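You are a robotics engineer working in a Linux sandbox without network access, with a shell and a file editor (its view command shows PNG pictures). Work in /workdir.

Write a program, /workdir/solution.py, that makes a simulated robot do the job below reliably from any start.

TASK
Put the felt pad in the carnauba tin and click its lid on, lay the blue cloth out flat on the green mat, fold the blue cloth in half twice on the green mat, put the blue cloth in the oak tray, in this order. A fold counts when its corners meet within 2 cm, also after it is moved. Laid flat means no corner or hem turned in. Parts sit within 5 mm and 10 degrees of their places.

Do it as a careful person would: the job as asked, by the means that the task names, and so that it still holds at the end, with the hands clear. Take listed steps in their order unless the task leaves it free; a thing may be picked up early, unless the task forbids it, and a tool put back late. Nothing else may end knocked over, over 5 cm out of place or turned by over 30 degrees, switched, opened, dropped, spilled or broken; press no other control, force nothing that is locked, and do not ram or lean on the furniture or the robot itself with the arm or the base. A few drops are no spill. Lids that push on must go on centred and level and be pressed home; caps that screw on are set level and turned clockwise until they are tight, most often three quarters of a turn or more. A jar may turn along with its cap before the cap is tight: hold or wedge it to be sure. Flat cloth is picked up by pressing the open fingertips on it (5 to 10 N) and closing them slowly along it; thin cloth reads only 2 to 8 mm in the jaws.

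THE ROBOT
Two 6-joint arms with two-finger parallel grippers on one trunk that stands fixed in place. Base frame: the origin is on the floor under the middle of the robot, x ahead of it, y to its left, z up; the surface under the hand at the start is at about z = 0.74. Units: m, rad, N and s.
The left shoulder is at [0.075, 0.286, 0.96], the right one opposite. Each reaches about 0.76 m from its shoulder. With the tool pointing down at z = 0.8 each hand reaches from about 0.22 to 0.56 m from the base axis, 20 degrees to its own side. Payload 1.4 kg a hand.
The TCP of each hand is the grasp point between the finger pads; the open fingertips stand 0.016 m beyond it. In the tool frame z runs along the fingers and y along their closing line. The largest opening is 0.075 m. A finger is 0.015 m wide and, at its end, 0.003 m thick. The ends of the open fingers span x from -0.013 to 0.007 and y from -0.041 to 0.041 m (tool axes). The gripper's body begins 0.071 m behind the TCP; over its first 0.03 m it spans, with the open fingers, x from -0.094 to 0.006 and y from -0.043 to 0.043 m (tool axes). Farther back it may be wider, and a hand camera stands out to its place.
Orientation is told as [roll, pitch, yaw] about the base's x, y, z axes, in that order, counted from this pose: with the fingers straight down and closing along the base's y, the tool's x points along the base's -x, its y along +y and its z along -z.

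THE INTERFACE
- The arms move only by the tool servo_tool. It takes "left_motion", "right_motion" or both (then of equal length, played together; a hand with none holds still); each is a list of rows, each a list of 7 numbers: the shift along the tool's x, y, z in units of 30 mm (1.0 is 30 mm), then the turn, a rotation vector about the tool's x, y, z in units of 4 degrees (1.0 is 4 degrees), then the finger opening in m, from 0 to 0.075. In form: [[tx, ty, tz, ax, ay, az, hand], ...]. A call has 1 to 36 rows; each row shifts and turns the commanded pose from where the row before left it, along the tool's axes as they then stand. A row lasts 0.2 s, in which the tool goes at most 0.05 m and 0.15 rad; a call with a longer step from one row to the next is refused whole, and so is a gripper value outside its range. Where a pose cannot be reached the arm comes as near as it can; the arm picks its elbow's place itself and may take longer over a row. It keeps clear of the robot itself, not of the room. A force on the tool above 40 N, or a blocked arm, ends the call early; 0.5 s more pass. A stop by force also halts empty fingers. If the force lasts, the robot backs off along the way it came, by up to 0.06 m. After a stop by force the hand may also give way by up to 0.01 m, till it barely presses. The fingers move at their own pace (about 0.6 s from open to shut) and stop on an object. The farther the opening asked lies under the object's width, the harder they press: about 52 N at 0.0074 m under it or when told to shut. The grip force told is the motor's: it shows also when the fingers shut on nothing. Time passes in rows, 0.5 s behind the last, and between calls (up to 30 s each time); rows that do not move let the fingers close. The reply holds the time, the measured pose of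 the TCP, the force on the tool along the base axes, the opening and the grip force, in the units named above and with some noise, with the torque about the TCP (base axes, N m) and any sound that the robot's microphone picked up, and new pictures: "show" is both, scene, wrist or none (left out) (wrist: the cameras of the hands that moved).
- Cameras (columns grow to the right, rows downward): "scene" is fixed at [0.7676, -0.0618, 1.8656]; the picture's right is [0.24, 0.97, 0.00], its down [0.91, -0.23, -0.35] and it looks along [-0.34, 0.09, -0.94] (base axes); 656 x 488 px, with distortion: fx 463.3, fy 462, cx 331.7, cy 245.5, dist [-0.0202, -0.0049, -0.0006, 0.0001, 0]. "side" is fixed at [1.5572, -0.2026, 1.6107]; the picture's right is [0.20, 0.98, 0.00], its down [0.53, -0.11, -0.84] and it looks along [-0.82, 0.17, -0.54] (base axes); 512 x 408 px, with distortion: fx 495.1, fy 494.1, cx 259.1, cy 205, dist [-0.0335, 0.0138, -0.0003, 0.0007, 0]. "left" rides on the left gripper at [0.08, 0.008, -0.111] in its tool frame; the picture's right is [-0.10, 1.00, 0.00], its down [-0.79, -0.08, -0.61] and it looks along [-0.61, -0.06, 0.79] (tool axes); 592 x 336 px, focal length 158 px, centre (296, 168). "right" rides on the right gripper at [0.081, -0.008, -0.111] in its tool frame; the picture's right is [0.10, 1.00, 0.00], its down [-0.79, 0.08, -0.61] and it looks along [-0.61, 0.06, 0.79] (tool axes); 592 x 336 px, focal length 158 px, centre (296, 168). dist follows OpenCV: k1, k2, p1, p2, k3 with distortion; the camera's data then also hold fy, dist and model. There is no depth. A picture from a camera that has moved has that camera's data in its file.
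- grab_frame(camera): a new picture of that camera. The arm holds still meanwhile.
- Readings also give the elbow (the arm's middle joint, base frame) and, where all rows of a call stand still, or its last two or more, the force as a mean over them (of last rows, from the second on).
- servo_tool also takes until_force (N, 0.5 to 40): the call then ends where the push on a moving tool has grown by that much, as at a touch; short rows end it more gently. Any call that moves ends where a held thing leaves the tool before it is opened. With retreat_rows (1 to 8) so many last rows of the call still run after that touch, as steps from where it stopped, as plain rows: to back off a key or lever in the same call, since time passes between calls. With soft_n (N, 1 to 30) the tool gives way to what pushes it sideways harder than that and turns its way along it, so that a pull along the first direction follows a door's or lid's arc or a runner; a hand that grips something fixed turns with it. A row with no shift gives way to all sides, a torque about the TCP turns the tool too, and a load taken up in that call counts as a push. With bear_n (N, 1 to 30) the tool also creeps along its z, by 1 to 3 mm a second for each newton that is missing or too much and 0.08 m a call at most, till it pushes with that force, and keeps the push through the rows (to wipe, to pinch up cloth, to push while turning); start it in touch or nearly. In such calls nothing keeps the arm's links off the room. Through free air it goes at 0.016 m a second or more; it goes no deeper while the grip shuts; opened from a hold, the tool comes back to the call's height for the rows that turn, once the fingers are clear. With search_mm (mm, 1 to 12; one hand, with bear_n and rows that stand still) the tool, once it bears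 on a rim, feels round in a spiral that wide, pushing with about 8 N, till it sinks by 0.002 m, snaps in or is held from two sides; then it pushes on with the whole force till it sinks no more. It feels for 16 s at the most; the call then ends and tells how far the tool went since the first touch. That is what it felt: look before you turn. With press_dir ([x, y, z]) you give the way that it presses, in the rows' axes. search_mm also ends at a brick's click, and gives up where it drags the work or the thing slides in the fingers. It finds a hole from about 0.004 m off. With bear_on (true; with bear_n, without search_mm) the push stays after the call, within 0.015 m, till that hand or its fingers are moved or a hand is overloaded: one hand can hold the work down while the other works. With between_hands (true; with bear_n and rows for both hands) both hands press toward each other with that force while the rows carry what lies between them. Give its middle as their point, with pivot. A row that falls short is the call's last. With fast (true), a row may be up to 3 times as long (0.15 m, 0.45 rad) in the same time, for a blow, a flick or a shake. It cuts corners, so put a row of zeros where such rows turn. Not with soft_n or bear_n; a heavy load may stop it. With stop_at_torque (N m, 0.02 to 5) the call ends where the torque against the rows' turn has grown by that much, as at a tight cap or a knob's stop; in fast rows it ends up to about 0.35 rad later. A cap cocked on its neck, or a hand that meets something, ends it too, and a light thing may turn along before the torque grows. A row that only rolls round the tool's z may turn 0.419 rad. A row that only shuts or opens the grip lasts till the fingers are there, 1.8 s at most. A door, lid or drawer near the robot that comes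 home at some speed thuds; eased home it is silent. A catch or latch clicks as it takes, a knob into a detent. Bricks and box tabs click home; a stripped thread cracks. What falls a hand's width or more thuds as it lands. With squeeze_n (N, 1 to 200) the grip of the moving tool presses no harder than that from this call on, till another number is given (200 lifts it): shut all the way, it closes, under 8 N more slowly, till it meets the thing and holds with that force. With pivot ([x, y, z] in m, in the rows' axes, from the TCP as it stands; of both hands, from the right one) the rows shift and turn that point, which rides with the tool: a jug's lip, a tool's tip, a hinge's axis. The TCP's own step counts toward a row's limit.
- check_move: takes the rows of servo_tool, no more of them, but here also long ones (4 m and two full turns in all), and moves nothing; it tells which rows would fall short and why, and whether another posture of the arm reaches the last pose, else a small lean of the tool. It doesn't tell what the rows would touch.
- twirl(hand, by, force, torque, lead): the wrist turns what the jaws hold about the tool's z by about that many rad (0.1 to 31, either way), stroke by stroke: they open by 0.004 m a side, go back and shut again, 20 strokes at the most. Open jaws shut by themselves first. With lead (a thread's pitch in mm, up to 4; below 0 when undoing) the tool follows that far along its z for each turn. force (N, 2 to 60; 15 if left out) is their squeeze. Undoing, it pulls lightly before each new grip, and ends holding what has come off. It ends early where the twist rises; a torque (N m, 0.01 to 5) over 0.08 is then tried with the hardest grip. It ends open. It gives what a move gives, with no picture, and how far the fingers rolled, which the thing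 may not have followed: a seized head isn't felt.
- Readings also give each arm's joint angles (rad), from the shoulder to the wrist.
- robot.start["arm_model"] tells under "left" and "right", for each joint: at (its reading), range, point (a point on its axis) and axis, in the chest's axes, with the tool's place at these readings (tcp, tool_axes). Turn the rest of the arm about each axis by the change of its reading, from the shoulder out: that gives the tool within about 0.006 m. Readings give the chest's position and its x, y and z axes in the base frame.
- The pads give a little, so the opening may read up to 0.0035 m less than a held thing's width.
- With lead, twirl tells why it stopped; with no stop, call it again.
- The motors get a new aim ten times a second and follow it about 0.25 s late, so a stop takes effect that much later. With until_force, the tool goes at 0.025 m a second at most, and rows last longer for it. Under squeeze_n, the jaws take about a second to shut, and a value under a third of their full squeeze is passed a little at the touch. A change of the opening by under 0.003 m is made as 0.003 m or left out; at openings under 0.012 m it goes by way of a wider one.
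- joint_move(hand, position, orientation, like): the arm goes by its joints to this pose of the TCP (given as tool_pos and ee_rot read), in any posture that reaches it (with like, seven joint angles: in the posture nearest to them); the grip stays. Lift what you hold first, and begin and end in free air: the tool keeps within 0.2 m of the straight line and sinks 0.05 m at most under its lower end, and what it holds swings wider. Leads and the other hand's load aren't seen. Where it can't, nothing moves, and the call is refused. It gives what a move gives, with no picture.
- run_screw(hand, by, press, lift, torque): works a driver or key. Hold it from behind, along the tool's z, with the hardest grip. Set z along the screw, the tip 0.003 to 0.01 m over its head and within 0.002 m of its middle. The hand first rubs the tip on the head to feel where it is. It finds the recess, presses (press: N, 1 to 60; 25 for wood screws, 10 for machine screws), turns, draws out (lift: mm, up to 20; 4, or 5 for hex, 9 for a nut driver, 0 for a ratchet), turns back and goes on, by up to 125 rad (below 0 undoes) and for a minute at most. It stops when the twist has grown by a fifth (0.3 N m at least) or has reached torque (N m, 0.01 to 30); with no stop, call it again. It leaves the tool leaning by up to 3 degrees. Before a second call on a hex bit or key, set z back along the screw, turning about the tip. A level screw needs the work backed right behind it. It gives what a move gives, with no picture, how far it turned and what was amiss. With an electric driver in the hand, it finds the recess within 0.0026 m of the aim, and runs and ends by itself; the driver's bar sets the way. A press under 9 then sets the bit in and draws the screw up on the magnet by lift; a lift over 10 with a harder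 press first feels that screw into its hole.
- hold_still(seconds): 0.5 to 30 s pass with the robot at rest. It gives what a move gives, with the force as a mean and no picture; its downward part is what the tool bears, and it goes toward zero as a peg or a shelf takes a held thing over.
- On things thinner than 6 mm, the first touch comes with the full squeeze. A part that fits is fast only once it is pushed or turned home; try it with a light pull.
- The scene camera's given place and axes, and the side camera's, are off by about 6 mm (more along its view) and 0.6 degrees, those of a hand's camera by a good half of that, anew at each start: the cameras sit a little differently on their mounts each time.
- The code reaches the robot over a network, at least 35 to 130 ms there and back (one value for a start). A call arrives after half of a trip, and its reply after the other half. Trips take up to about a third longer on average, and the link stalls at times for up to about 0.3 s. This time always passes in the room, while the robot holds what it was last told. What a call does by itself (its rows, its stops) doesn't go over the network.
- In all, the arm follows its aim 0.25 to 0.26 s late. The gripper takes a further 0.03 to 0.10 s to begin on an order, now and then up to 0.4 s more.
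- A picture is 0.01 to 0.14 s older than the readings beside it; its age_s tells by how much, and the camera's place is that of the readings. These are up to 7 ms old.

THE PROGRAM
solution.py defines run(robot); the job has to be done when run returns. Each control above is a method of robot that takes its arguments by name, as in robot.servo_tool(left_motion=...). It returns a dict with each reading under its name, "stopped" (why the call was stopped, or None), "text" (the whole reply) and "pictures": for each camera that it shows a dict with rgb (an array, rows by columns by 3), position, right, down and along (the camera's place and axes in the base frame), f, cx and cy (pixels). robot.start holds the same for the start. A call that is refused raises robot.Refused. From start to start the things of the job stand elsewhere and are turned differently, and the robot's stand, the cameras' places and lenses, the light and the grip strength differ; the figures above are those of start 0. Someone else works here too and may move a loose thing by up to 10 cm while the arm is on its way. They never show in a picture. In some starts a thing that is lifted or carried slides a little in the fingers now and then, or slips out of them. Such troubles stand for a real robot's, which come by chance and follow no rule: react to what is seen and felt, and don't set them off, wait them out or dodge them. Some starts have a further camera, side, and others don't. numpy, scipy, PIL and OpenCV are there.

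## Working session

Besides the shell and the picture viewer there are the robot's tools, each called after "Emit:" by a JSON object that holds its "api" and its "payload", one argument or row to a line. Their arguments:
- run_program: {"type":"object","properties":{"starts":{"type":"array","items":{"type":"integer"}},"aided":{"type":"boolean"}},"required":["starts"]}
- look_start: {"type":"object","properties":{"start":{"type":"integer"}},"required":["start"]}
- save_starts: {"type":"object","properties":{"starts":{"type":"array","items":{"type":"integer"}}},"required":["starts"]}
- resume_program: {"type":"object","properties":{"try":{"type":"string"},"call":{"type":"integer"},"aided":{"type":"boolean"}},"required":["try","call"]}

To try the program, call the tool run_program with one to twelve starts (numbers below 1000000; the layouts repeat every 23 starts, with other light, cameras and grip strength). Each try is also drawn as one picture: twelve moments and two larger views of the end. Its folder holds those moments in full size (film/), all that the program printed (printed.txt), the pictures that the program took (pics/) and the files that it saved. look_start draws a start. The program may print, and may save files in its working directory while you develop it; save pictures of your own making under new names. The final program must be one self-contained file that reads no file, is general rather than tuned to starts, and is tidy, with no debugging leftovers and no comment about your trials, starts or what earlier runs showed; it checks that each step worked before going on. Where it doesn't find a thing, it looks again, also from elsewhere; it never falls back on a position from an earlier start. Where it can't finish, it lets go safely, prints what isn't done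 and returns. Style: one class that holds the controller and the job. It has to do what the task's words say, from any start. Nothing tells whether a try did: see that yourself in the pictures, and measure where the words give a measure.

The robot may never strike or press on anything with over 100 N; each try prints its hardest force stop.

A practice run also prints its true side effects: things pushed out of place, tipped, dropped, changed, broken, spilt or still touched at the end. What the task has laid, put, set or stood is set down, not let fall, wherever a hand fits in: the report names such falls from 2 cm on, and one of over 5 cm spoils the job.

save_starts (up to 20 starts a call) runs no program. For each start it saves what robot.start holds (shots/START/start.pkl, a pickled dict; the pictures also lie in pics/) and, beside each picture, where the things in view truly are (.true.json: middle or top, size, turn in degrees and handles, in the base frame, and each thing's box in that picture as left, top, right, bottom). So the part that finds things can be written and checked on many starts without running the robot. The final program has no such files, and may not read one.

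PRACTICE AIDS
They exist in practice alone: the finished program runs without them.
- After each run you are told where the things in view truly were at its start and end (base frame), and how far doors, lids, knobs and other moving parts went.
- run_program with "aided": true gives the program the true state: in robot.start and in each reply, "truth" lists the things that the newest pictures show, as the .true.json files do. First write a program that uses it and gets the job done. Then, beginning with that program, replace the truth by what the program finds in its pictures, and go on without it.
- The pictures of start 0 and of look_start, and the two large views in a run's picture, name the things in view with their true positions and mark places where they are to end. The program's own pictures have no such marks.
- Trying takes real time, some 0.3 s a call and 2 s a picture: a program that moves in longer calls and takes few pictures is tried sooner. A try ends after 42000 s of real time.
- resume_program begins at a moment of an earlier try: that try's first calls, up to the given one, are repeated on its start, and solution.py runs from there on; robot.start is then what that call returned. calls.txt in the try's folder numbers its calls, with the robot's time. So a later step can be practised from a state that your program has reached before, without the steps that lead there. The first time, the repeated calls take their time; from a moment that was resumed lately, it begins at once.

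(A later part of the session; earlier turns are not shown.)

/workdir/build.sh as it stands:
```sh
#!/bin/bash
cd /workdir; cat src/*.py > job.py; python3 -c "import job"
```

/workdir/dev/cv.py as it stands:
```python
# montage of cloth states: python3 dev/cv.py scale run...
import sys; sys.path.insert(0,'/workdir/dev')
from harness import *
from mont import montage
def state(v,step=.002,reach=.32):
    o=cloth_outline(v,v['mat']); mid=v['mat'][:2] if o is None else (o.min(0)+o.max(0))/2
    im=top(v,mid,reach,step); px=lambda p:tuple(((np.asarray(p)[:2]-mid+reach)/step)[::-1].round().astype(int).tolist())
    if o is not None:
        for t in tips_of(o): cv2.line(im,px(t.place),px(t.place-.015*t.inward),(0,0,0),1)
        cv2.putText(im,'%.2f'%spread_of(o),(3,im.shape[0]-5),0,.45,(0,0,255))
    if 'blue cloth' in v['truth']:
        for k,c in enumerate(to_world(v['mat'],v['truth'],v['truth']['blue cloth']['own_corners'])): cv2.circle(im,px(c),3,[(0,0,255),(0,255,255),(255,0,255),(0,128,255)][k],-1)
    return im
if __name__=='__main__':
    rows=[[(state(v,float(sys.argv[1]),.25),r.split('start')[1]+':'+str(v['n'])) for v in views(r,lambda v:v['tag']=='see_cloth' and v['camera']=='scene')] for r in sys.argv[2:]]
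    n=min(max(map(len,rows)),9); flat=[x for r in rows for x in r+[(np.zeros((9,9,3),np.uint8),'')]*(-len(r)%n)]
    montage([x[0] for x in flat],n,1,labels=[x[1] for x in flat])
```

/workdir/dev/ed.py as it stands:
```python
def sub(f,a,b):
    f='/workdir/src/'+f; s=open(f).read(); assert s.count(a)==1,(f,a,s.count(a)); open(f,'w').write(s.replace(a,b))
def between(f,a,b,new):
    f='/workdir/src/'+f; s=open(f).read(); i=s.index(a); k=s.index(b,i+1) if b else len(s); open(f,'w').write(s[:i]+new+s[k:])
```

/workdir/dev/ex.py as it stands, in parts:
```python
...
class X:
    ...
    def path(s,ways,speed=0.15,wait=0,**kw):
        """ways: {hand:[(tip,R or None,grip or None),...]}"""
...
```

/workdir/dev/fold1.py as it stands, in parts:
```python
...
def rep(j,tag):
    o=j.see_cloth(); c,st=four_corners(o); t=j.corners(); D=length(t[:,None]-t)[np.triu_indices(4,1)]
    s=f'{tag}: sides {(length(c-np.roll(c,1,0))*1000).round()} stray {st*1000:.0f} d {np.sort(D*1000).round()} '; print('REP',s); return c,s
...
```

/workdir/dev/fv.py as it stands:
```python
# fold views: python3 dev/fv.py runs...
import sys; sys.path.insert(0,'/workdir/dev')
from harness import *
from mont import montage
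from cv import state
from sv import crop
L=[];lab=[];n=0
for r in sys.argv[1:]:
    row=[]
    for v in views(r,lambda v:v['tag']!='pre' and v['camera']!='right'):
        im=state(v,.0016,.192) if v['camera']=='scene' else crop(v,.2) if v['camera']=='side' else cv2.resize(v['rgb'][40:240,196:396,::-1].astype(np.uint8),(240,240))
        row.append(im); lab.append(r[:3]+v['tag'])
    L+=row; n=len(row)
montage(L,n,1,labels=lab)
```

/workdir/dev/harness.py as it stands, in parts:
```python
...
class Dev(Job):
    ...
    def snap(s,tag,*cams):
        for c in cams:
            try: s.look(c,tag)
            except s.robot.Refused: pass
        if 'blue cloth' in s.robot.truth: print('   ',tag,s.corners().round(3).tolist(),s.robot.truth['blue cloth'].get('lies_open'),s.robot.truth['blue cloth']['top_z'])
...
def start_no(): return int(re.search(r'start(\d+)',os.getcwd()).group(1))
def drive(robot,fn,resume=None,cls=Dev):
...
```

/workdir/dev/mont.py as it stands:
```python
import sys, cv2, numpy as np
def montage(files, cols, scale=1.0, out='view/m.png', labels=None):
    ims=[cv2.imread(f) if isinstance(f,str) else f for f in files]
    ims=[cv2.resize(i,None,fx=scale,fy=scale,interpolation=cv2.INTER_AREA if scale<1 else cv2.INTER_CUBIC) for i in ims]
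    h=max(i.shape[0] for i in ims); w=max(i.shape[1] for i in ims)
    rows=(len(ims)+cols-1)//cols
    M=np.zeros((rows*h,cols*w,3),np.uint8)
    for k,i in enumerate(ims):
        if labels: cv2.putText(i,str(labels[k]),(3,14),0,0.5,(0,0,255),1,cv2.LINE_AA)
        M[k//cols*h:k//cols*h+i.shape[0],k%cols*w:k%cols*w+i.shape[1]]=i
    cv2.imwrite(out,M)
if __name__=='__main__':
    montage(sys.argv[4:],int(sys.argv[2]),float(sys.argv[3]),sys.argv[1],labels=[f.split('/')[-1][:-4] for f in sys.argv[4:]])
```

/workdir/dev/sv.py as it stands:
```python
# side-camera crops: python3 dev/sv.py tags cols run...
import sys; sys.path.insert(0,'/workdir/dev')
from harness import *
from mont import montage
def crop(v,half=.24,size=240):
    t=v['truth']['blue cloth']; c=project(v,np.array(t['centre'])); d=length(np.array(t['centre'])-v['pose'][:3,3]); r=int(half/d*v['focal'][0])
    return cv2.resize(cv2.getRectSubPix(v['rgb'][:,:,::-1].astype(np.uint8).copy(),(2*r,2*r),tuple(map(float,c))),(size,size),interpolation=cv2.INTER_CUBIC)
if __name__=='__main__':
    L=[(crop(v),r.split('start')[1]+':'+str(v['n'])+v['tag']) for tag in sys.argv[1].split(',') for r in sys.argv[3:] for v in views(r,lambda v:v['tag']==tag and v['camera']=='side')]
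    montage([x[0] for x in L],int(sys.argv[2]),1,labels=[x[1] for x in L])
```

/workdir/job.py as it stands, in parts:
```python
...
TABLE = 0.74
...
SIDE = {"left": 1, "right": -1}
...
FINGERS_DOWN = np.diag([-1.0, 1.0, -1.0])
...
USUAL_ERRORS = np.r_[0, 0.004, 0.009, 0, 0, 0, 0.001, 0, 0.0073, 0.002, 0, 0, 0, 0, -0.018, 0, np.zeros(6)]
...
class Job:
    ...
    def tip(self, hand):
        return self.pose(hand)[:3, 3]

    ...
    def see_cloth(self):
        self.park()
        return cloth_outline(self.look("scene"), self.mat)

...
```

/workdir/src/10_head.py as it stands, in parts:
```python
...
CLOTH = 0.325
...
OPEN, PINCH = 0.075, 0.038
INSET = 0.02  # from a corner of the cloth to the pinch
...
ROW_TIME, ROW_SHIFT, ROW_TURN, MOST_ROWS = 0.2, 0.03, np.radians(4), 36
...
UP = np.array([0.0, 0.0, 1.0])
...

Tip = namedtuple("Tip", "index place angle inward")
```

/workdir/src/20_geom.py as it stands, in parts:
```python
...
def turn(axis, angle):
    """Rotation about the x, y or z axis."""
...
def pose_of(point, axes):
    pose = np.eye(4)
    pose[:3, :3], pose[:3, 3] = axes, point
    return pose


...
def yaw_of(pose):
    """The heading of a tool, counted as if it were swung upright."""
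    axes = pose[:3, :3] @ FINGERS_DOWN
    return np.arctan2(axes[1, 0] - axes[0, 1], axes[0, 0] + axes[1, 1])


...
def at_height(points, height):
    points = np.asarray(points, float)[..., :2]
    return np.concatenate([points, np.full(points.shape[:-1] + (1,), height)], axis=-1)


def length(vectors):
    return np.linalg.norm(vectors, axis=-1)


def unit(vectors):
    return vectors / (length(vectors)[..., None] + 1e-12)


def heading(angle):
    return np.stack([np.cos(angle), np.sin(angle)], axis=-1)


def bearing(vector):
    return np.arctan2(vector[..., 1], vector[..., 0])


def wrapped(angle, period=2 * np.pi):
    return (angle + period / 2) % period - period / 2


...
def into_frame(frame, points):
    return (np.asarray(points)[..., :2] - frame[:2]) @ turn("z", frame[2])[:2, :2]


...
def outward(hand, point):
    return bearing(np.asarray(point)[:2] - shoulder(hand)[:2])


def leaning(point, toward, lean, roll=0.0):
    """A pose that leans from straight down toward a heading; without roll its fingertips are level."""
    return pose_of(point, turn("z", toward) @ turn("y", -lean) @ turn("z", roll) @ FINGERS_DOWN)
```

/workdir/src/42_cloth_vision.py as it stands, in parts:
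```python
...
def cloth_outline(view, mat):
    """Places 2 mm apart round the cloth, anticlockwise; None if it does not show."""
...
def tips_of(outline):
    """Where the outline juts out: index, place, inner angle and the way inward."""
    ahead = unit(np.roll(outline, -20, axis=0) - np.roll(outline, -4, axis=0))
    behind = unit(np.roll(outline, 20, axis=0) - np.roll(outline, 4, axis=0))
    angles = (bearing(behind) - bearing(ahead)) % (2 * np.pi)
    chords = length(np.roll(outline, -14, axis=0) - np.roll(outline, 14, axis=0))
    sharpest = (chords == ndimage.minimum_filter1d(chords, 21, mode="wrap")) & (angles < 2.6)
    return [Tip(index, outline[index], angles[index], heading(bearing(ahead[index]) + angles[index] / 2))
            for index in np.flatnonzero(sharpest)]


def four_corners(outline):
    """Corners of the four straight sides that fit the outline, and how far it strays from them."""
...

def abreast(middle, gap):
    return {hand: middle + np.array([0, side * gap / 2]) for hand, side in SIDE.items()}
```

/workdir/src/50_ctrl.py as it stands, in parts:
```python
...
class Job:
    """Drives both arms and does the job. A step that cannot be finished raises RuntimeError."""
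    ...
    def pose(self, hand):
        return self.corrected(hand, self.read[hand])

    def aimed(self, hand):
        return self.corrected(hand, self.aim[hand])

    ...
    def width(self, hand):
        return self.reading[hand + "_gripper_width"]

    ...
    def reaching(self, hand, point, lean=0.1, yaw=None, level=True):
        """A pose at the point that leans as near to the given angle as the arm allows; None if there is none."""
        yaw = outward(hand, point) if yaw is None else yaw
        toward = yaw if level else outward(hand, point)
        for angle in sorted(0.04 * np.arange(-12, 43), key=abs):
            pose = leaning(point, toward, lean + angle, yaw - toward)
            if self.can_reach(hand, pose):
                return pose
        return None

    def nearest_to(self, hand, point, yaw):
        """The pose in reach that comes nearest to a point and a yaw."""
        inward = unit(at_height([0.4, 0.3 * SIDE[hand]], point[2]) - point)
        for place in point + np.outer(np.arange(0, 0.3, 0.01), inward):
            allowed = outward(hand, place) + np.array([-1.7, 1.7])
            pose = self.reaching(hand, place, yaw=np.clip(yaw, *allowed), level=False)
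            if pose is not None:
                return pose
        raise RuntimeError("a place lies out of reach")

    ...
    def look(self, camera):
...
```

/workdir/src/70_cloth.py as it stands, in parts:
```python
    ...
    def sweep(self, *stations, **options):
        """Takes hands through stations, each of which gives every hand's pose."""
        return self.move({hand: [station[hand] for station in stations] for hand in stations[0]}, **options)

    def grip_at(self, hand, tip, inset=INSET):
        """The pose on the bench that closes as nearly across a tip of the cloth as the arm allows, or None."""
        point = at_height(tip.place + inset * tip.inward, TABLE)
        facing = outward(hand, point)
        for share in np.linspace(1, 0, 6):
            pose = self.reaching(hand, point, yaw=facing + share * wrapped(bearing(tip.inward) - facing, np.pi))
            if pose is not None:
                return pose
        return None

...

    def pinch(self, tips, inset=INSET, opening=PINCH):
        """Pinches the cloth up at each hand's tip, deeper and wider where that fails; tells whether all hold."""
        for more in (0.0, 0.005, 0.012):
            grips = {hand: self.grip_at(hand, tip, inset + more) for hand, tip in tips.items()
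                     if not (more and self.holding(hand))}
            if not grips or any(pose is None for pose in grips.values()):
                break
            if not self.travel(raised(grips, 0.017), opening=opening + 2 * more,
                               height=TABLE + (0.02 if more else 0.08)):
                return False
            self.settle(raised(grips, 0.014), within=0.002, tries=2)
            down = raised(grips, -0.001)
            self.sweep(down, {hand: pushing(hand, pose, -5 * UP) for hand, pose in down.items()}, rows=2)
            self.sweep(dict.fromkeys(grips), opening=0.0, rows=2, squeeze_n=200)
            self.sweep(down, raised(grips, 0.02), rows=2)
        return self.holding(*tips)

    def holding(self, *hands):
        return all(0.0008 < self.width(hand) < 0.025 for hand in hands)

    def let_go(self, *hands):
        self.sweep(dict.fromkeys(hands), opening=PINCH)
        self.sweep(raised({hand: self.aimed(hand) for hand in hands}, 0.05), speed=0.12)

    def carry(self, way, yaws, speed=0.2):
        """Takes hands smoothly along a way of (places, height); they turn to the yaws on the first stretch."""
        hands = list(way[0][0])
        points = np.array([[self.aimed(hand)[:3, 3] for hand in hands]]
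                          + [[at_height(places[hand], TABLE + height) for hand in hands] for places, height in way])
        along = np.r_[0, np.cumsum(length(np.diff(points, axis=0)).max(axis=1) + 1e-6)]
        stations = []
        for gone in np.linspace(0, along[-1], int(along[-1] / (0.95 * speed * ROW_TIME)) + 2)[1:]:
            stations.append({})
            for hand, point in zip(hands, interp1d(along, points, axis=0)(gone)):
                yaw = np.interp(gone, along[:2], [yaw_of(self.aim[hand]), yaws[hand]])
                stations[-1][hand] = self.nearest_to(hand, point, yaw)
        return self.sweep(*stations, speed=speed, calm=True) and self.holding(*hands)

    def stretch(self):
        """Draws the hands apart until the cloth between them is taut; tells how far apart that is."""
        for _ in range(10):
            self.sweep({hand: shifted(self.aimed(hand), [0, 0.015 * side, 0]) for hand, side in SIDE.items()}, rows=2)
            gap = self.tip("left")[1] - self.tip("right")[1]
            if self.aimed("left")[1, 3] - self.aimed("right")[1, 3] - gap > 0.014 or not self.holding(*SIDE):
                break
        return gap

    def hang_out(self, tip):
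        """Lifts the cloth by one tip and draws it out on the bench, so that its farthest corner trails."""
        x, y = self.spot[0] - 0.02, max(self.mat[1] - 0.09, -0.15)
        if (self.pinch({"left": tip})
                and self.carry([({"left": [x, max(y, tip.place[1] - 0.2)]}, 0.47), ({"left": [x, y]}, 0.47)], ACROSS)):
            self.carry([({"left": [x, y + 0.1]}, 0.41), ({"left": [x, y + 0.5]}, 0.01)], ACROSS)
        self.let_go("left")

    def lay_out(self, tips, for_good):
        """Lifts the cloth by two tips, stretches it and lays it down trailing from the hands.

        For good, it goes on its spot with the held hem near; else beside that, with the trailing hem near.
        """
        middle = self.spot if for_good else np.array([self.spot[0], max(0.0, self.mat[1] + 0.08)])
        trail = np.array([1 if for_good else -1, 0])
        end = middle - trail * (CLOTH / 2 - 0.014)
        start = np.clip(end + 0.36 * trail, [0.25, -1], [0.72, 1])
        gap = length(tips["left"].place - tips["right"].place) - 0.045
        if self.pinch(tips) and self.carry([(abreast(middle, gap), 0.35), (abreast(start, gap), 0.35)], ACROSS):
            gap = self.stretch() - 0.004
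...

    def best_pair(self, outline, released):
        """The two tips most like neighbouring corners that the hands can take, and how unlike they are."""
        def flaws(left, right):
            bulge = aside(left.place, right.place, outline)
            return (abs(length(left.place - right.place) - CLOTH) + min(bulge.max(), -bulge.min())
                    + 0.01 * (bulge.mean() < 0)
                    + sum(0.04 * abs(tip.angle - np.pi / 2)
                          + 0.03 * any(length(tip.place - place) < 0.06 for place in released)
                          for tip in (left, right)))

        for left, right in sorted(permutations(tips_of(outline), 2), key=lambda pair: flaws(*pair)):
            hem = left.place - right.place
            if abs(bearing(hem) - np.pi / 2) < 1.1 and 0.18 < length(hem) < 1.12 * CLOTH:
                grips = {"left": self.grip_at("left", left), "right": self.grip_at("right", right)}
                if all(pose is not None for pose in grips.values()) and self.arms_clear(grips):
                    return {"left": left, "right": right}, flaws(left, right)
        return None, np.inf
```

Emit:
{"api": "resume_program", "payload": {
  "try": "017_start7",
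  "call": 86,
  "aided": true
}}

```text
start 7: the program ran to its end; ended at 223 s after 27 calls; force stops 0; side effects: none; picture: runs/022_start7/film.png
truly, at the start (base frame, m): felt pad middle [0.443, -0.473, 0.757], turned 91.0 degrees; carnauba tin lid middle [0.576, -0.406, 0.765], turned 1.0 degrees; blue cloth middle [0.496, 0.241, 0.758], its own corners [[0.444, 0.27, 0.741], [0.416, 0.173, 0.75], [0.589, 0.243, 0.743], [0.544, 0.37, 0.741]], 26% lying open; green mat top [0.47, -0.08, 0.74], turned -90.0 degrees; oak tray top [0.421, -0.454, 0.748], turned 91.0 degrees; oak tray middle [0.463, -0.453, 0.756], turned 91.0 degrees; carnauba wax tin middle [0.578, -0.501, 0.769], turned 91.0 degrees
truly, at the end (base frame, m): felt pad middle [0.443, -0.473, 0.757], turned 91.0 degrees; carnauba tin lid middle [0.576, -0.406, 0.765], turned 1.0 degrees; blue cloth middle [0.374, -0.051, 0.752], its own corners [[0.444, 0.001, 0.745], [0.349, -0.088, 0.745], [0.401, 0.065, 0.741], [0.441, -0.002, 0.75]], 25% lying open; green mat top [0.47, -0.08, 0.74], turned -90.0 degrees; oak tray top [0.421, -0.454, 0.748], turned 91.0 degrees; oak tray middle [0.463, -0.453, 0.756], turned 91.0 degrees
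f1: sides [319. 164. 324. 163.] stray 8 d [  5.  16. 319. 321. 325. 327.] f2: sides [157. 107. 235. 180.] stray 23 d [  7.  77.  79. 126. 130. 162.]  real 142 cpu 1
```

```bash
cd /workdir && python3 dev/fv.py 022_start7; grep -h "PINCH\|^    \| pinch " runs/022_start7/log.txt | cut -c1-160
```

```text
#88 t176+5.8 pinch l[0.431 0.099 0.761] F[ 2 -1  0] w44.5 g0 r[ 0.436 -0.192  0.759] F[0 0 1] w44.9 g0 
PINCH True [0.002, 0.002]
    hang [[0.541, -0.209, 0.787], [0.533, -0.2, 0.794], [0.505, 0.118, 0.791], [0.547, 0.112, 0.794]] 0.12 0.951
    laid [[0.455, -0.21, 0.758], [0.441, -0.203, 0.753], [0.455, 0.118, 0.741], [0.459, 0.116, 0.743]] 0.49 0.758
#102 t203+4.8 pinch r[ 0.38  -0.041  0.76 ] F[0 1 1] w49.9 g0 
PINCH True 0.0062
    hang2 [[0.43, 0.055, 0.776], [0.335, -0.011, 0.753], [0.429, 0.067, 0.742], [0.45, 0.093, 0.801]] 0.13 0.953
```

View /workdir/view/m.png

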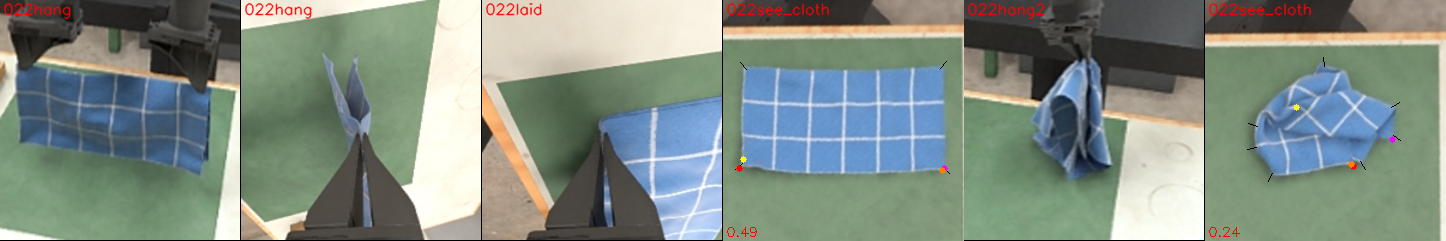

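```bash
cd /workdir && python3 - <<'E'
import sys; sys.path.insert(0,'dev')
from ed import *
between('20_geom.py','def leaning',None,'''def leaning(point, yaw, lean):
    """Fingertips level with each other, leaning from straight down toward the heading yaw."""
    return pose_of(point, turn("z", yaw) @ turn("y", -lean) @ FINGERS_DOWN)


def tilted(pose, toward, angle):
    return pose_of(pose[:3, 3], turn("z", toward) @ turn("y", -angle) @ turn("z", -toward) @ pose[:3, :3])


''')
sub('50_ctrl.py','pose = leaning(point, toward, lean + angle, yaw - toward)','pose = tilted(leaning(point, yaw, lean), toward, angle)')
sub('50_ctrl.py','def nearest_to(self, hand, point, yaw):','def nearest_to(self, hand, point, lean, yaw):')
sub('50_ctrl.py','self.reaching(hand, place, yaw=np.clip(yaw, *allowed), level=False)','self.reaching(hand, place, lean, np.clip(yaw, *allowed), level=False)')
sub('70_cloth.py','self.nearest_to(hand, point, yaw)','self.nearest_to(hand, point, lean, yaw)')
sub('70_cloth.py','def carry(self, way, yaws, speed=0.2):','def carry(self, way, yaws, speed=0.2, lean=0.1):')
E
./build.sh; python3 - <<'E'
import sys; sys.path.insert(0,'/workdir/dev')
from harness import *
j=Job.__new__(Job); j.errors={h:USUAL_ERRORS for h in SIDE}
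def L(P): return '  - ' if P is None else '%4.2f'%np.arccos(-P[2,2])
def N(h,p,z,yaw):
    try: P=j.nearest_to(h,at_height(p,TABLE+z),.1,yaw)
    except RuntimeError: return ' ERR '
    return L(P)+'/%d/%d'%(1000*length(P[:2,3]-p),np.degrees(wrapped(yaw_of(P)-yaw)))
for m in [(.47,.02),(.42,-.18),(.52,.02),(.52,-.18),(.57,-.13),(.57,-.18),(.57,.02)]:
  m=np.array(m); spot=np.clip([.44,0],m-.035,m+.03)
  print(m,'pinch1',[L(j.reaching(h,at_height(spot+[0,s*.147],TABLE),yaw=-s*1.57)) for h,s in SIDE.items()])
  for ph in(20,30,40):
    a=np.radians(ph); c=np.array([spot[0],min(m[1]+.05,-.02)]); t=heading(a-np.pi/2); end=c-.08*t; out=[]
    for h,s in SIDE.items():
        yaw=a-np.pi*(s>0)
        out+=[h[0],'start',N(h,end+.2*t+s*.147*heading(a),.17,yaw),'end',N(h,end+s*.147*heading(a),.005,yaw),'p2',L(j.reaching(h,at_height(c-s*.066*t,TABLE),.35,yaw+np.pi/2))]
    print('  ',ph,*out)
E
```

```text
[0.47 0.02] pinch1 ['0.10', '0.10']
   20 l start 0.75/0/25 end 0.10/0/40 p2 0.35 r start 0.10/0/0 end 0.10/0/0 p2 0.35
   30 l start 0.71/0/18 end 0.10/0/31 p2 0.35 r start 0.10/0/0 end 0.10/0/0 p2 0.35
   40 l start 0.67/0/11 end 0.10/0/22 p2 0.35 r start 0.10/0/0 end 0.10/0/0 p2 0.35
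[ 0.42 -0.18] pinch1 ['0.10', '0.10']
   20 l start 1.11/0/17 end 0.25/0/30 p2 0.35 r start 0.10/0/0 end 0.10/0/0 p2 0.35
   30 l start 1.03/0/10 end 0.15/0/20 p2 0.35 r start 0.10/0/0 end 0.10/0/0 p2 0.35
   40 l start 0.91/0/2 end 0.10/0/10 p2 0.35 r start 0.10/0/0 end 0.10/0/0 p2 0.11
[0.52 0.02] pinch1 ['0.10', '0.10']
   20 l start 0.91/0/27 end 0.21/0/42 p2 0.35 r start 0.10/0/0 end 0.10/0/0 p2 0.35
   30 l start 0.87/0/20 end 0.15/0/33 p2 0.35 r start 0.10/0/0 end 0.10/0/0 p2 0.35
   40 l start 0.83/0/12 end 0.10/0/23 p2 0.35 r start 0.10/0/0 end 0.10/0/0 p2 0.11
[ 0.52 -0.18] pinch1 ['0.22', '0.10']
   20 l start 1.31/9/19 end 0.40/0/31 p2 0.35 r start 0.10/0/0 end 0.10/0/0 p2 0.35
   30 l start 1.27/0/11 end 0.28/0/22 p2 0.35 r start 0.10/0/0 end 0.10/0/0 p2 0.35
   40 l start 1.11/0/4 end 0.18/0/12 p2 0.35 r start 0.10/0/0 end 0.10/0/0 p2 0.03
[ 0.57 -0.13] pinch1 ['0.38', '0.10']
   20 l start 1.35/19/24 end 0.48/0/37 p2 0.35 r start 0.10/0/0 end 0.10/0/0 p2   - 
   30 l start 1.31/9/16 end 0.36/0/28 p2 0.35 r start 0.10/0/0 end 0.10/0/0 p2   - 
   40 l start 1.27/0/8 end 0.25/0/19 p2 0.35 r start 0.10/0/0 end 0.10/0/0 p2   - 
[ 0.57 -0.18] pinch1 ['0.54', '0.10']
   20 l start 1.35/49/22 end 0.59/0/33 p2 0.47 r start 0.10/0/0 end 0.10/0/0 p2 0.35
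   30 l start 1.31/39/14 end 0.48/0/24 p2 0.43 r start 0.10/0/0 end 0.10/0/0 p2 0.11
   40 l start 1.35/19/5 end 0.36/0/14 p2 0.43 r start 0.10/0/0 end 0.10/0/0 p2 0.05
[0.57 0.02] pinch1 ['0.10', '0.10']
   20 l start 1.19/0/28 end 0.40/0/43 p2 0.35 r start 0.10/0/0 end 0.10/0/0 p2   - 
   30 l start 1.11/0/21 end 0.28/0/34 p2 0.35 r start 0.10/0/0 end 0.10/0/0 p2   - 
   40 l start 1.03/0/13 end 0.21/0/24 p2 0.35 r start 0.10/0/0 end 0.10/0/0 p2   - 
```

```bash
cd /workdir && python3 - <<'E'
import sys; sys.path.insert(0,'dev')
from ed import *
between('42_cloth_vision.py','def abreast',None,'''def halving_line(corners, first):
    """The middles of two opposite sides, starting with the side after this corner, as a tip for each hand."""
    corners = np.roll(corners, -first, axis=0)
    right, left = sorted([corners[:2].mean(axis=0), corners[2:].mean(axis=0)], key=lambda place: place[1])
    return {"left": Tip(left, np.pi, unit(right - left)), "right": Tip(right, np.pi, unit(left - right))}


def laying(drop):
    """Distances from the end, and heights, at which to lay down cloth that hangs so far, and draw it taut."""
    return (drop + 0.07, drop + 0.04), (drop + 0.045, drop - 0.015), (0.1, 0.04), (0.0, 0.005)


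''')
sub('42_cloth_vision.py','Tip(index, outline','Tip(outline')
sub('42_cloth_vision.py','out: index, place','out: place')
sub('10_head.py','"index place','"place')
sub('70_cloth.py','def grip_at(self, hand, tip, inset=INSET):','def grip_at(self, hand, tip, inset=INSET, lean=0.1):')
sub('70_cloth.py','self.reaching(hand, point, yaw=facing + share','self.reaching(hand, point, lean, facing + share')
sub('70_cloth.py','np.linspace(1, 0, 6)','np.linspace(1, 0, 9)')
sub('70_cloth.py','def pinch(self, tips, inset=INSET, opening=PINCH):','def pinch(self, tips, inset=INSET, opening=PINCH, lean=0.1):')
sub('70_cloth.py','inset + more) for','inset + more, lean) for')
between('70_cloth.py','    def carry','    def stretch','''    def carry(self, way, speed=0.2, lean=0.1):
        """Takes hands smoothly along a way of (x, y, height, yaw) for each; tells whether all still hold."""
        hands = list(way[0])
        points = np.array([[np.r_[self.aimed(hand)[:3, 3] - TABLE * UP, yaw_of(self.aimed(hand))] for hand in hands]]
                          + [[stop[hand] for hand in hands] for stop in way])
        along = np.r_[0, np.cumsum(length(np.diff(points, axis=0) * [1, 1, 1, 0.15]).max(axis=1) + 1e-6)]
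        steps = np.linspace(0, along[-1], int(along[-1] / (0.95 * speed * ROW_TIME)) + 2)[1:]
        stations = [{hand: self.nearest_to(hand, point[:3] + TABLE * UP, lean, point[3])
                     for hand, point in zip(hands, stop)} for stop in interp1d(along, points, axis=0)(steps)]
        return self.sweep(*stations, speed=speed, calm=True) and self.holding(*hands)

    def span(self):
        """The middle, bearing and length of the line from the right hand to the left."""
        left, right = (self.tip(hand)[:2] for hand in SIDE)
        return (left + right) / 2, bearing(left - right), length(left - right)

    def lined_up(self, middle, angle, gap, height):
        """A stop for both hands on such a line, each keeping its yaw against it."""
        change = wrapped(angle - self.span()[1])
        return {hand: np.r_[middle + side * gap / 2 * heading(angle), height, yaw_of(self.aimed(hand)) + change]
                for hand, side in SIDE.items()}

    def hoist(self, middle, angle, gap, height, lean=0.1):
        """Lifts what both hands hold until it hangs, and turns it onto such a line."""
        first_middle, first_angle, _ = self.span()
        return self.carry([self.lined_up(first_middle + moved * (middle - first_middle),
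                                         first_angle + turned * wrapped(angle - first_angle), gap, height)
                           for moved, turned in ((0.4, 0.0), (0.7, 0.5), (1.0, 1.0))], lean=lean)

''')
between('70_cloth.py','    def hang_out','    def best_pair','''    def hang_out(self, tip):
        """Lifts the cloth by one tip and draws it out on the bench, so that its farthest corner trails."""
        x, y = self.spot[0] - 0.02, max(self.mat[1] - 0.09, -0.15)
        if self.pinch({"left": tip}):
            way = [(max(y, tip.place[1] - 0.2), 0.47), (y, 0.47), (y + 0.08, 0.4), (y + 0.4, 0.06), (y + 0.48, 0.01)]
            self.carry([{"left": [x, across, height, -0.6]} for across, height in way])
        self.let_go("left")

    def lay_out(self, tips, middle, trail):
        """Lifts the cloth by two tips, stretches it and lays it down about the middle, trailing along x so."""
        end = middle - trail * (CLOTH / 2 - 0.016)
        way = [(np.clip(end + rest * trail, [0.25, -1], [0.72, 1]), height) for rest, height in laying(0.9 * CLOTH)]
        if self.pinch(tips) and self.hoist(way[0][0], np.pi / 2, self.span()[2] - 0.035, way[0][1]):
            gap = self.stretch() - 0.006
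            self.snap("curtain", "side")
            self.carry([self.lined_up(place, np.pi / 2, gap, height) for place, height in way], 0.16)
        self.let_go(*SIDE)

''')
open('src/70_cloth.py','a').write('''    def halve(self, tips, middle, angle, lean):
        """Pinches the fold line up at both ends, so that the halves hang together, and lays them about the middle."""
        trail = heading(angle - np.pi / 2)
        way = [(middle + (rest - CLOTH / 4 + 0.008) * trail, height) for rest, height in laying(CLOTH / 2)]
        if self.pinch(tips, 0.013, 0.045, lean):
            gap = self.span()[2] - 0.003
            print("WIDTHS", [self.width(hand) for hand in SIDE])
            if self.hoist(way[0][0], angle, gap, way[0][1], lean):
                self.snap("hang", "side")
                self.carry([self.lined_up(place, angle, gap, height) for place, height in way], 0.12, lean)
        self.let_go(*SIDE)

    def stow(self, tip):
        """Takes the folded cloth by its closed corner and lays it along a diagonal of the tray's well."""
        if self.pinch({"right": tip}, 0.025, 0.05):
            print("WIDTHS", self.width("right"))
            twist = yaw_of(self.aimed("right")) - bearing(tip.inward)
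            facing = outward("right", self.tray) - twist
            trail = facing + wrapped(self.tray[2] + np.pi / 4 - facing, np.pi / 2)
            drop, yaw = CLOTH / np.sqrt(2) - 0.025, wrapped(trail + twist)
            end = self.tray[:2] - (drop - 0.025) / 2 * heading(trail)
            way = [np.r_[end + 0.85 * rest * heading(trail), height + 0.01, yaw] for rest, height in laying(drop)]
            self.carry([{"right": np.r_[tip.place + 0.6 * drop * tip.inward, drop + 0.06, yaw_of(self.aimed("right"))]},
                        {"right": way[0] + [0, 0, 0.01, 0]}], 0.15)
            self.snap("hang", "side")
            self.carry([{"right": stop} for stop in way], 0.1)
        self.let_go("right")

''')
E
sed -i '/^ACROSS/d' src/10_head.py; ./build.sh; cat > solution.py <<'E'
import sys; sys.path.insert(0,'/workdir/dev')
from fold1 import *
def exp(j):
    c,_=four_corners(cloth_outline(j.look('scene','pre'),j.mat))
    j.halve(halving_line(c,0),np.array([j.spot[0],min(j.mat[1]+.04,-.02)]),np.radians(30),.1); c,a=rep(j,'f1')
    j.halve(halving_line(c,int(length(c[1]-c[0])<length(c[2]-c[1]))),j.spot-[.04,0],np.pi/2,.35); c,b=rep(j,'f2')
    j.stow(Tip(c[3],1.57,unit(c[1]-c[3]))); c,d=rep(j,'tray')
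    return a+b+d+str(into_frame(j.tray,c).round(3).tolist())
def run(robot): drive(robot,exp,resume=('017_start7',86))
E
```

```text
(no output)
```

Emit:
{"api": "resume_program", "payload": {
  "try": "017_start7",
  "call": 86,
  "aided": true
}}

```text
start 7: the program ran to its end; ended at 280 s after 44 calls; force stops 0; side effects: none; picture: runs/023_start7/film.png
truly, at the start (base frame, m): felt pad middle [0.443, -0.473, 0.757], turned 91.0 degrees; carnauba tin lid middle [0.576, -0.406, 0.765], turned 1.0 degrees; blue cloth middle [0.496, 0.241, 0.758], its own corners [[0.444, 0.27, 0.741], [0.416, 0.173, 0.75], [0.589, 0.243, 0.743], [0.544, 0.37, 0.741]], 26% lying open; green mat top [0.47, -0.08, 0.74], turned -90.0 degrees; oak tray top [0.421, -0.454, 0.748], turned 91.0 degrees; oak tray middle [0.463, -0.453, 0.756], turned 91.0 degrees; carnauba wax tin middle [0.578, -0.501, 0.769], turned 91.0 degrees
truly, at the end (base frame, m): felt pad middle [0.474, -0.493, 0.757], turned 113.0 degrees; carnauba tin lid middle [0.576, -0.406, 0.765], turned 1.0 degrees; blue cloth middle [0.421, -0.461, 0.759], its own corners [[0.345, -0.368, 0.749], [0.315, -0.413, 0.756], [0.326, -0.423, 0.755], [0.332, -0.42, 0.759]], 27% lying open; green mat top [0.47, -0.08, 0.74], turned -90.0 degrees; oak tray top [0.421, -0.454, 0.748], turned 91.0 degrees; oak tray middle [0.463, -0.453, 0.756], turned 91.0 degrees
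f1: sides [323. 160. 337. 162.] stray 8 d [ 13.  16. 311. 320. 327. 336.] f2: sides [154. 154. 176. 155.] stray 13 d [15. 20. 26. 32. 37. 37.] tray: sides [215. 124. 141. 197.] stray 39 d [ 8. 15. 19. 55. 55. 58.] [[-0.044, -0.109], [0.073, -0.069], [0.066, 0.072], [-0.13, 0.088]] real 328 cpu 2
```

```bash
cd /workdir && python3 dev/fv.py 023_start7; grep -h "WIDTHS\|^    \| pinch \|aim_here" runs/023_start7/log.txt | cut -c1-160
```

```text
#88 t176+5.8 pinch l[0.43  0.101 0.76 ] F[0 0 1] w44.5 g0 r[ 0.435 -0.193  0.76 ] F[0 0 1] w44.9 g0 
WIDTHS [0.002, 0.0023]
    hang [[0.382, -0.267, 0.803], [0.391, -0.258, 0.799], [0.647, -0.068, 0.793], [0.668, -0.116, 0.802]] 0.1 0.951
#100 t206+5.3 pinch l[0.413 0.056 0.753] F[3 5 0] w44.5 g0 r[ 0.441 -0.107  0.762] F[-5 -5  2] w44.9 g0 
#106 t218+6.2 pinch r[ 0.463 -0.082  0.759] F[-2 -2 -1] w55.0 g0 
WIDTHS [0.0023, 0.0031]
    hang [[0.533, -0.105, 0.769], [0.537, -0.095, 0.773], [0.56, -0.107, 0.796], [0.581, -0.12, 0.833]] 0.08 0.957
#118 t252+7.0 pinch r[0.338 0.016 0.76 ] F[0 0 1] w49.5 g0 
WIDTHS 0.0031
    hang [[0.321, -0.323, 0.811], [0.282, -0.311, 0.817], [0.267, -0.303, 0.832], [0.269, -0.297, 0.842]] 0.1 1.016
```

View /workdir/view/m.png

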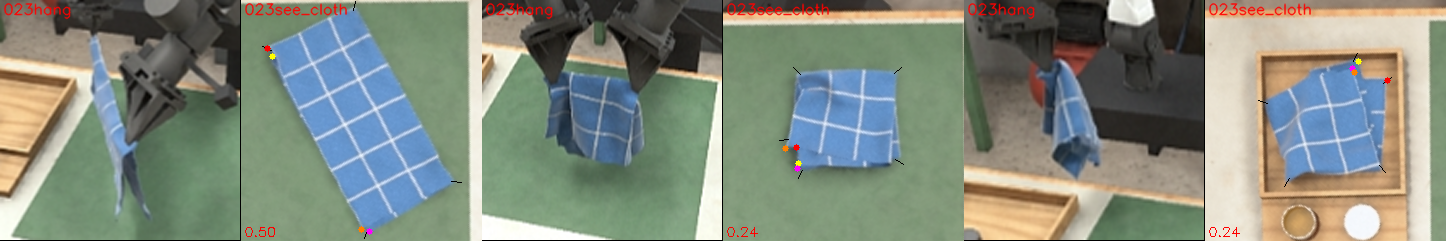

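```bash
cd /workdir && cat >> dev/fold1.py <<'E'
def rep(j,tag):
    o=j.see_cloth(); c,st=four_corners(o); t=j.corners(); D=length(t[:,None]-t)
    pr=[((t[a]-t[b])*1000).round().astype(int).tolist() for a in range(4) for b in range(a) if D[a,b]<.1]
    s=f'{tag}: sides {(length(c-np.roll(c,1,0))*1000).round()} stray {st*1000:.0f} {pr if len(pr)<3 else ((t-at_height(t.mean(0),TABLE))*1000).round().astype(int).tolist()} max {max([length(p) for p in pr]+[0]):.0f} '; print('REP',s); return c,s
def topple(j,tips,lean=.1,peak=.155,sgn=1,drag=.02):
    ok=j.pinch(tips,.013,.045,lean); print('WIDTHS',ok,[j.width(h) for h in SIDE])
    m,a,g=j.span(); t=sgn*heading(a-np.pi/2)
    j.carry([j.lined_up(m+u*t,a,g-.003,h) for u,h in((.03,peak-.03),(.03,peak),(0,peak-.005),(-.07,peak*.6),(-.125-drag,.005))],.1,lean); j.snap('laid','left'); j.let_go(*SIDE)
def sfold(j,tips,hem,angle,lean=.1,inset=.02,opening=.038,slack=.025,L=.298,fast=False):
    ok=j.pinch(tips,inset,opening,lean); print('WIDTHS',ok,[j.width(h) for h in SIDE]); j.snap('pinched','left','right')
    t=heading(angle-np.pi/2); g=j.span()[2]-slack
    j.hoist(hem-.04*t,angle,g,L+.02,lean); j.snap('hang','side')
    j.carry([j.lined_up(hem+u*t,angle,g,h) for u,h in((-.02,L-.02),(.215,.14),(.21,.09),(.11,.08))],.12,lean); j.snap('half','left','right')
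    c=j.corners(); k=np.argsort(c[:,2]); lo=sorted(c[k[:2],:2],key=lambda p:-p@heading(angle)); m=(lo[0]+lo[1])/2; a=bearing(lo[0]-lo[1]); t=heading(a-np.pi/2)
    print('BOTTOM',m-hem,np.degrees(a-angle),length(lo[0]-lo[1]),g)
    j.carry([j.lined_up(m+u*t,a,g,h) for u,h in((.05,.04),(.018,.008))],.1,lean); j.snap('laid','left','right'); j.let_go(*SIDE)
def ctip(c,i): return Tip(c[i],1.57,unit(unit(c[i-1]-c[i])+unit(c[(i+1)%4]-c[i])))
E
cat > solution.py <<'E'
import sys; sys.path.insert(0,'/workdir/dev')
from fold1 import *
n=int(re.search(r'runs/(\d+)',os.getcwd()).group(1))-24
def exp(j):
    c,_=four_corners(cloth_outline(j.look('scene','pre'),j.mat))
    if n%2==0: topple(j,halving_line(c,0))
    else: a=np.radians(30); sfold(j,{'left':ctip(c,3),'right':ctip(c,0)},np.array([j.spot[0]+.01,min(j.mat[1]+.04,-.02)])-.08*heading(a-np.pi/2),a)
    return rep(j,'f1')[1]
def run(robot): drive(robot,exp,resume=(f'017_start{start_no()}',{7:86,0:97,12:142,2:166}[start_no()]))
E
```

```text
(no output)
```

Emit:
{"api": "resume_program", "payload": {
  "try": "017_start7",
  "call": 86,
  "aided": true
}}

```text
start 7: the program ran to its end; ended at 196 s after 12 calls; force stops 0; side effects: none; picture: runs/024_start7/film.png
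truly, at the start (base frame, m): felt pad middle [0.443, -0.473, 0.757], turned 91.0 degrees; carnauba tin lid middle [0.576, -0.406, 0.765], turned 1.0 degrees; blue cloth middle [0.496, 0.241, 0.758], its own corners [[0.444, 0.27, 0.741], [0.416, 0.173, 0.75], [0.589, 0.243, 0.743], [0.544, 0.37, 0.741]], 26% lying open; green mat top [0.47, -0.08, 0.74], turned -90.0 degrees; oak tray top [0.421, -0.454, 0.748], turned 91.0 degrees; oak tray middle [0.463, -0.453, 0.756], turned 91.0 degrees; carnauba wax tin middle [0.578, -0.501, 0.769], turned 91.0 degrees
truly, at the end (base frame, m): felt pad middle [0.443, -0.473, 0.757], turned 91.0 degrees; carnauba tin lid middle [0.576, -0.406, 0.765], turned 1.0 degrees; blue cloth middle [0.355, -0.058, 0.743], its own corners [[0.429, -0.228, 0.741], [0.375, -0.203, 0.741], [0.356, 0.106, 0.741], [0.441, 0.098, 0.741]], 50% lying open; green mat top [0.47, -0.08, 0.74], turned -90.0 degrees; oak tray top [0.421, -0.454, 0.748], turned 91.0 degrees; oak tray middle [0.463, -0.453, 0.756], turned 91.0 degrees
f1: sides [327. 149. 330. 165.] stray 6 [[-54, 25, 0], [85, -7, 0]] max 85  real 78 cpu 1
```

Emit:
{"api": "resume_program", "payload": {
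  "try": "017_start7",
  "call": 86,
  "aided": true
}}

```text
start 7: the program ran to its end; ended at 209 s after 20 calls; force stops 0; side effects: none; picture: runs/025_start7/film.png
truly, at the start (base frame, m): felt pad middle [0.443, -0.473, 0.757], turned 91.0 degrees; carnauba tin lid middle [0.576, -0.406, 0.765], turned 1.0 degrees; blue cloth middle [0.496, 0.241, 0.758], its own corners [[0.444, 0.27, 0.741], [0.416, 0.173, 0.75], [0.589, 0.243, 0.743], [0.544, 0.37, 0.741]], 26% lying open; green mat top [0.47, -0.08, 0.74], turned -90.0 degrees; oak tray top [0.421, -0.454, 0.748], turned 91.0 degrees; oak tray middle [0.463, -0.453, 0.756], turned 91.0 degrees; carnauba wax tin middle [0.578, -0.501, 0.769], turned 91.0 degrees
truly, at the end (base frame, m): felt pad middle [0.443, -0.473, 0.757], turned 91.0 degrees; carnauba tin lid middle [0.576, -0.406, 0.765], turned 1.0 degrees; blue cloth middle [0.443, -0.041, 0.745], its own corners [[0.258, -0.001, 0.745], [0.28, -0.038, 0.743], [0.556, 0.051, 0.751], [0.562, 0.051, 0.741]], 53% lying open; green mat top [0.47, -0.08, 0.74], turned -90.0 degrees; oak tray top [0.421, -0.454, 0.748], turned 91.0 degrees; oak tray middle [0.463, -0.453, 0.756], turned 91.0 degrees
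f1: sides [176. 328. 165. 320.] stray 18 [[22, -37, -2], [6, 0, -10]] max 43  real 146 cpu 2
```

Emit:
{"api": "resume_program", "payload": {
  "try": "017_start0",
  "call": 97,
  "aided": true
}}

```text
start 0: the program ran to its end; ended at 207 s after 12 calls; force stops 0; side effects: none; picture: runs/026_start0/film.png
truly, at the start (base frame, m): felt pad middle [0.379, -0.412, 0.757], turned 95.0 degrees; carnauba tin lid middle [0.506, -0.334, 0.765], turned 5.0 degrees; blue cloth middle [0.497, 0.381, 0.759], its own corners [[0.464, 0.439, 0.741], [0.408, 0.352, 0.753], [0.602, 0.358, 0.741], [0.563, 0.501, 0.741]], 25% lying open; green mat top [0.47, 0.02, 0.74], turned -90.0 degrees; oak tray top [0.355, -0.394, 0.748], turned 95.0 degrees; oak tray middle [0.397, -0.39, 0.756], turned 95.0 degrees; carnauba wax tin middle [0.515, -0.429, 0.769], turned 95.0 degrees
truly, at the end (base frame, m): felt pad middle [0.379, -0.412, 0.757], turned 95.0 degrees; carnauba tin lid middle [0.506, -0.334, 0.765], turned 5.0 degrees; blue cloth middle [0.366, 0.021, 0.744], its own corners [[0.4, -0.143, 0.741], [0.458, -0.128, 0.741], [0.42, 0.195, 0.745], [0.361, 0.173, 0.741]], 48% lying open; green mat top [0.47, 0.02, 0.74], turned -90.0 degrees; oak tray top [0.355, -0.394, 0.748], turned 95.0 degrees; oak tray middle [0.397, -0.39, 0.756], turned 95.0 degrees; carnauba wax tin middle [0.515, -0.429, 0.769], turned 95.0 degrees
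f1: sides [321. 162. 340. 149.] stray 13 [[58, 15, 0], [-59, -22, -4]] max 63  real 76 cpu 1
```

Emit:
{"api": "resume_program", "payload": {
  "try": "017_start0",
  "call": 97,
  "aided": true
}}

```text
start 0: the program ran to its end; ended at 211 s after 20 calls; force stops 0; side effects: none; picture: runs/027_start0/film.png
truly, at the start (base frame, m): felt pad middle [0.379, -0.412, 0.757], turned 95.0 degrees; carnauba tin lid middle [0.506, -0.334, 0.765], turned 5.0 degrees; blue cloth middle [0.497, 0.381, 0.759], its own corners [[0.464, 0.439, 0.741], [0.408, 0.352, 0.753], [0.602, 0.358, 0.741], [0.563, 0.501, 0.741]], 25% lying open; green mat top [0.47, 0.02, 0.74], turned -90.0 degrees; oak tray top [0.355, -0.394, 0.748], turned 95.0 degrees; oak tray middle [0.397, -0.39, 0.756], turned 95.0 degrees; carnauba wax tin middle [0.515, -0.429, 0.769], turned 95.0 degrees
truly, at the end (base frame, m): felt pad middle [0.379, -0.412, 0.757], turned 95.0 degrees; carnauba tin lid middle [0.506, -0.334, 0.765], turned 5.0 degrees; blue cloth middle [0.467, -0.036, 0.746], its own corners [[0.306, -0.07, 0.748], [0.293, -0.074, 0.742], [0.562, 0.096, 0.741], [0.547, 0.073, 0.766]], 48% lying open; green mat top [0.47, 0.02, 0.74], turned -90.0 degrees; oak tray top [0.355, -0.394, 0.748], turned 95.0 degrees; oak tray middle [0.397, -0.39, 0.756], turned 95.0 degrees; carnauba wax tin middle [0.515, -0.429, 0.769], turned 95.0 degrees
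f1: sides [325. 163. 290. 167.] stray 14 [[-13, -4, -6], [-15, -23, 25]] max 37  real 127 cpu 1
```

```bash
cd /workdir && sed -i 's/L+=row; n=len(row)/R.append(row); n=max(n,len(row))/; s/^L=\[\];lab/R=[];L=[];lab/; s/row.append(im); lab.append(r\[:3\]+v\[.tag.\])/row.append((im,r[:3]+v["tag"]))/; s/^montage.*/n=min(n,7); F=[x for r in R for x in r+[(np.zeros((9,9,3),np.uint8),"")]*(-len(r)%n)]; montage([x[0] for x in F],n,.85,labels=[x[1] for x in F])/' dev/fv.py; python3 dev/fv.py 024_start7 025_start7 026_start0 027_start0; grep -h "WIDTHS\|BOTTOM\|aim_here" runs/02[4-7]_start*/log.txt | cut -c1-160
```

```text
WIDTHS True [0.002, 0.0023]
WIDTHS True [0.0027, 0.002]
BOTTOM [ 0.004 -0.017] -13.505763155039174 0.30384206423732707 0.2569313535448494
WIDTHS True [0.0027, 0.0019]
WIDTHS True [0.0016, 0.0022]
BOTTOM [ 0.008 -0.056] 2.4092368247338434 0.3176051007147083 0.2532844596493621
```

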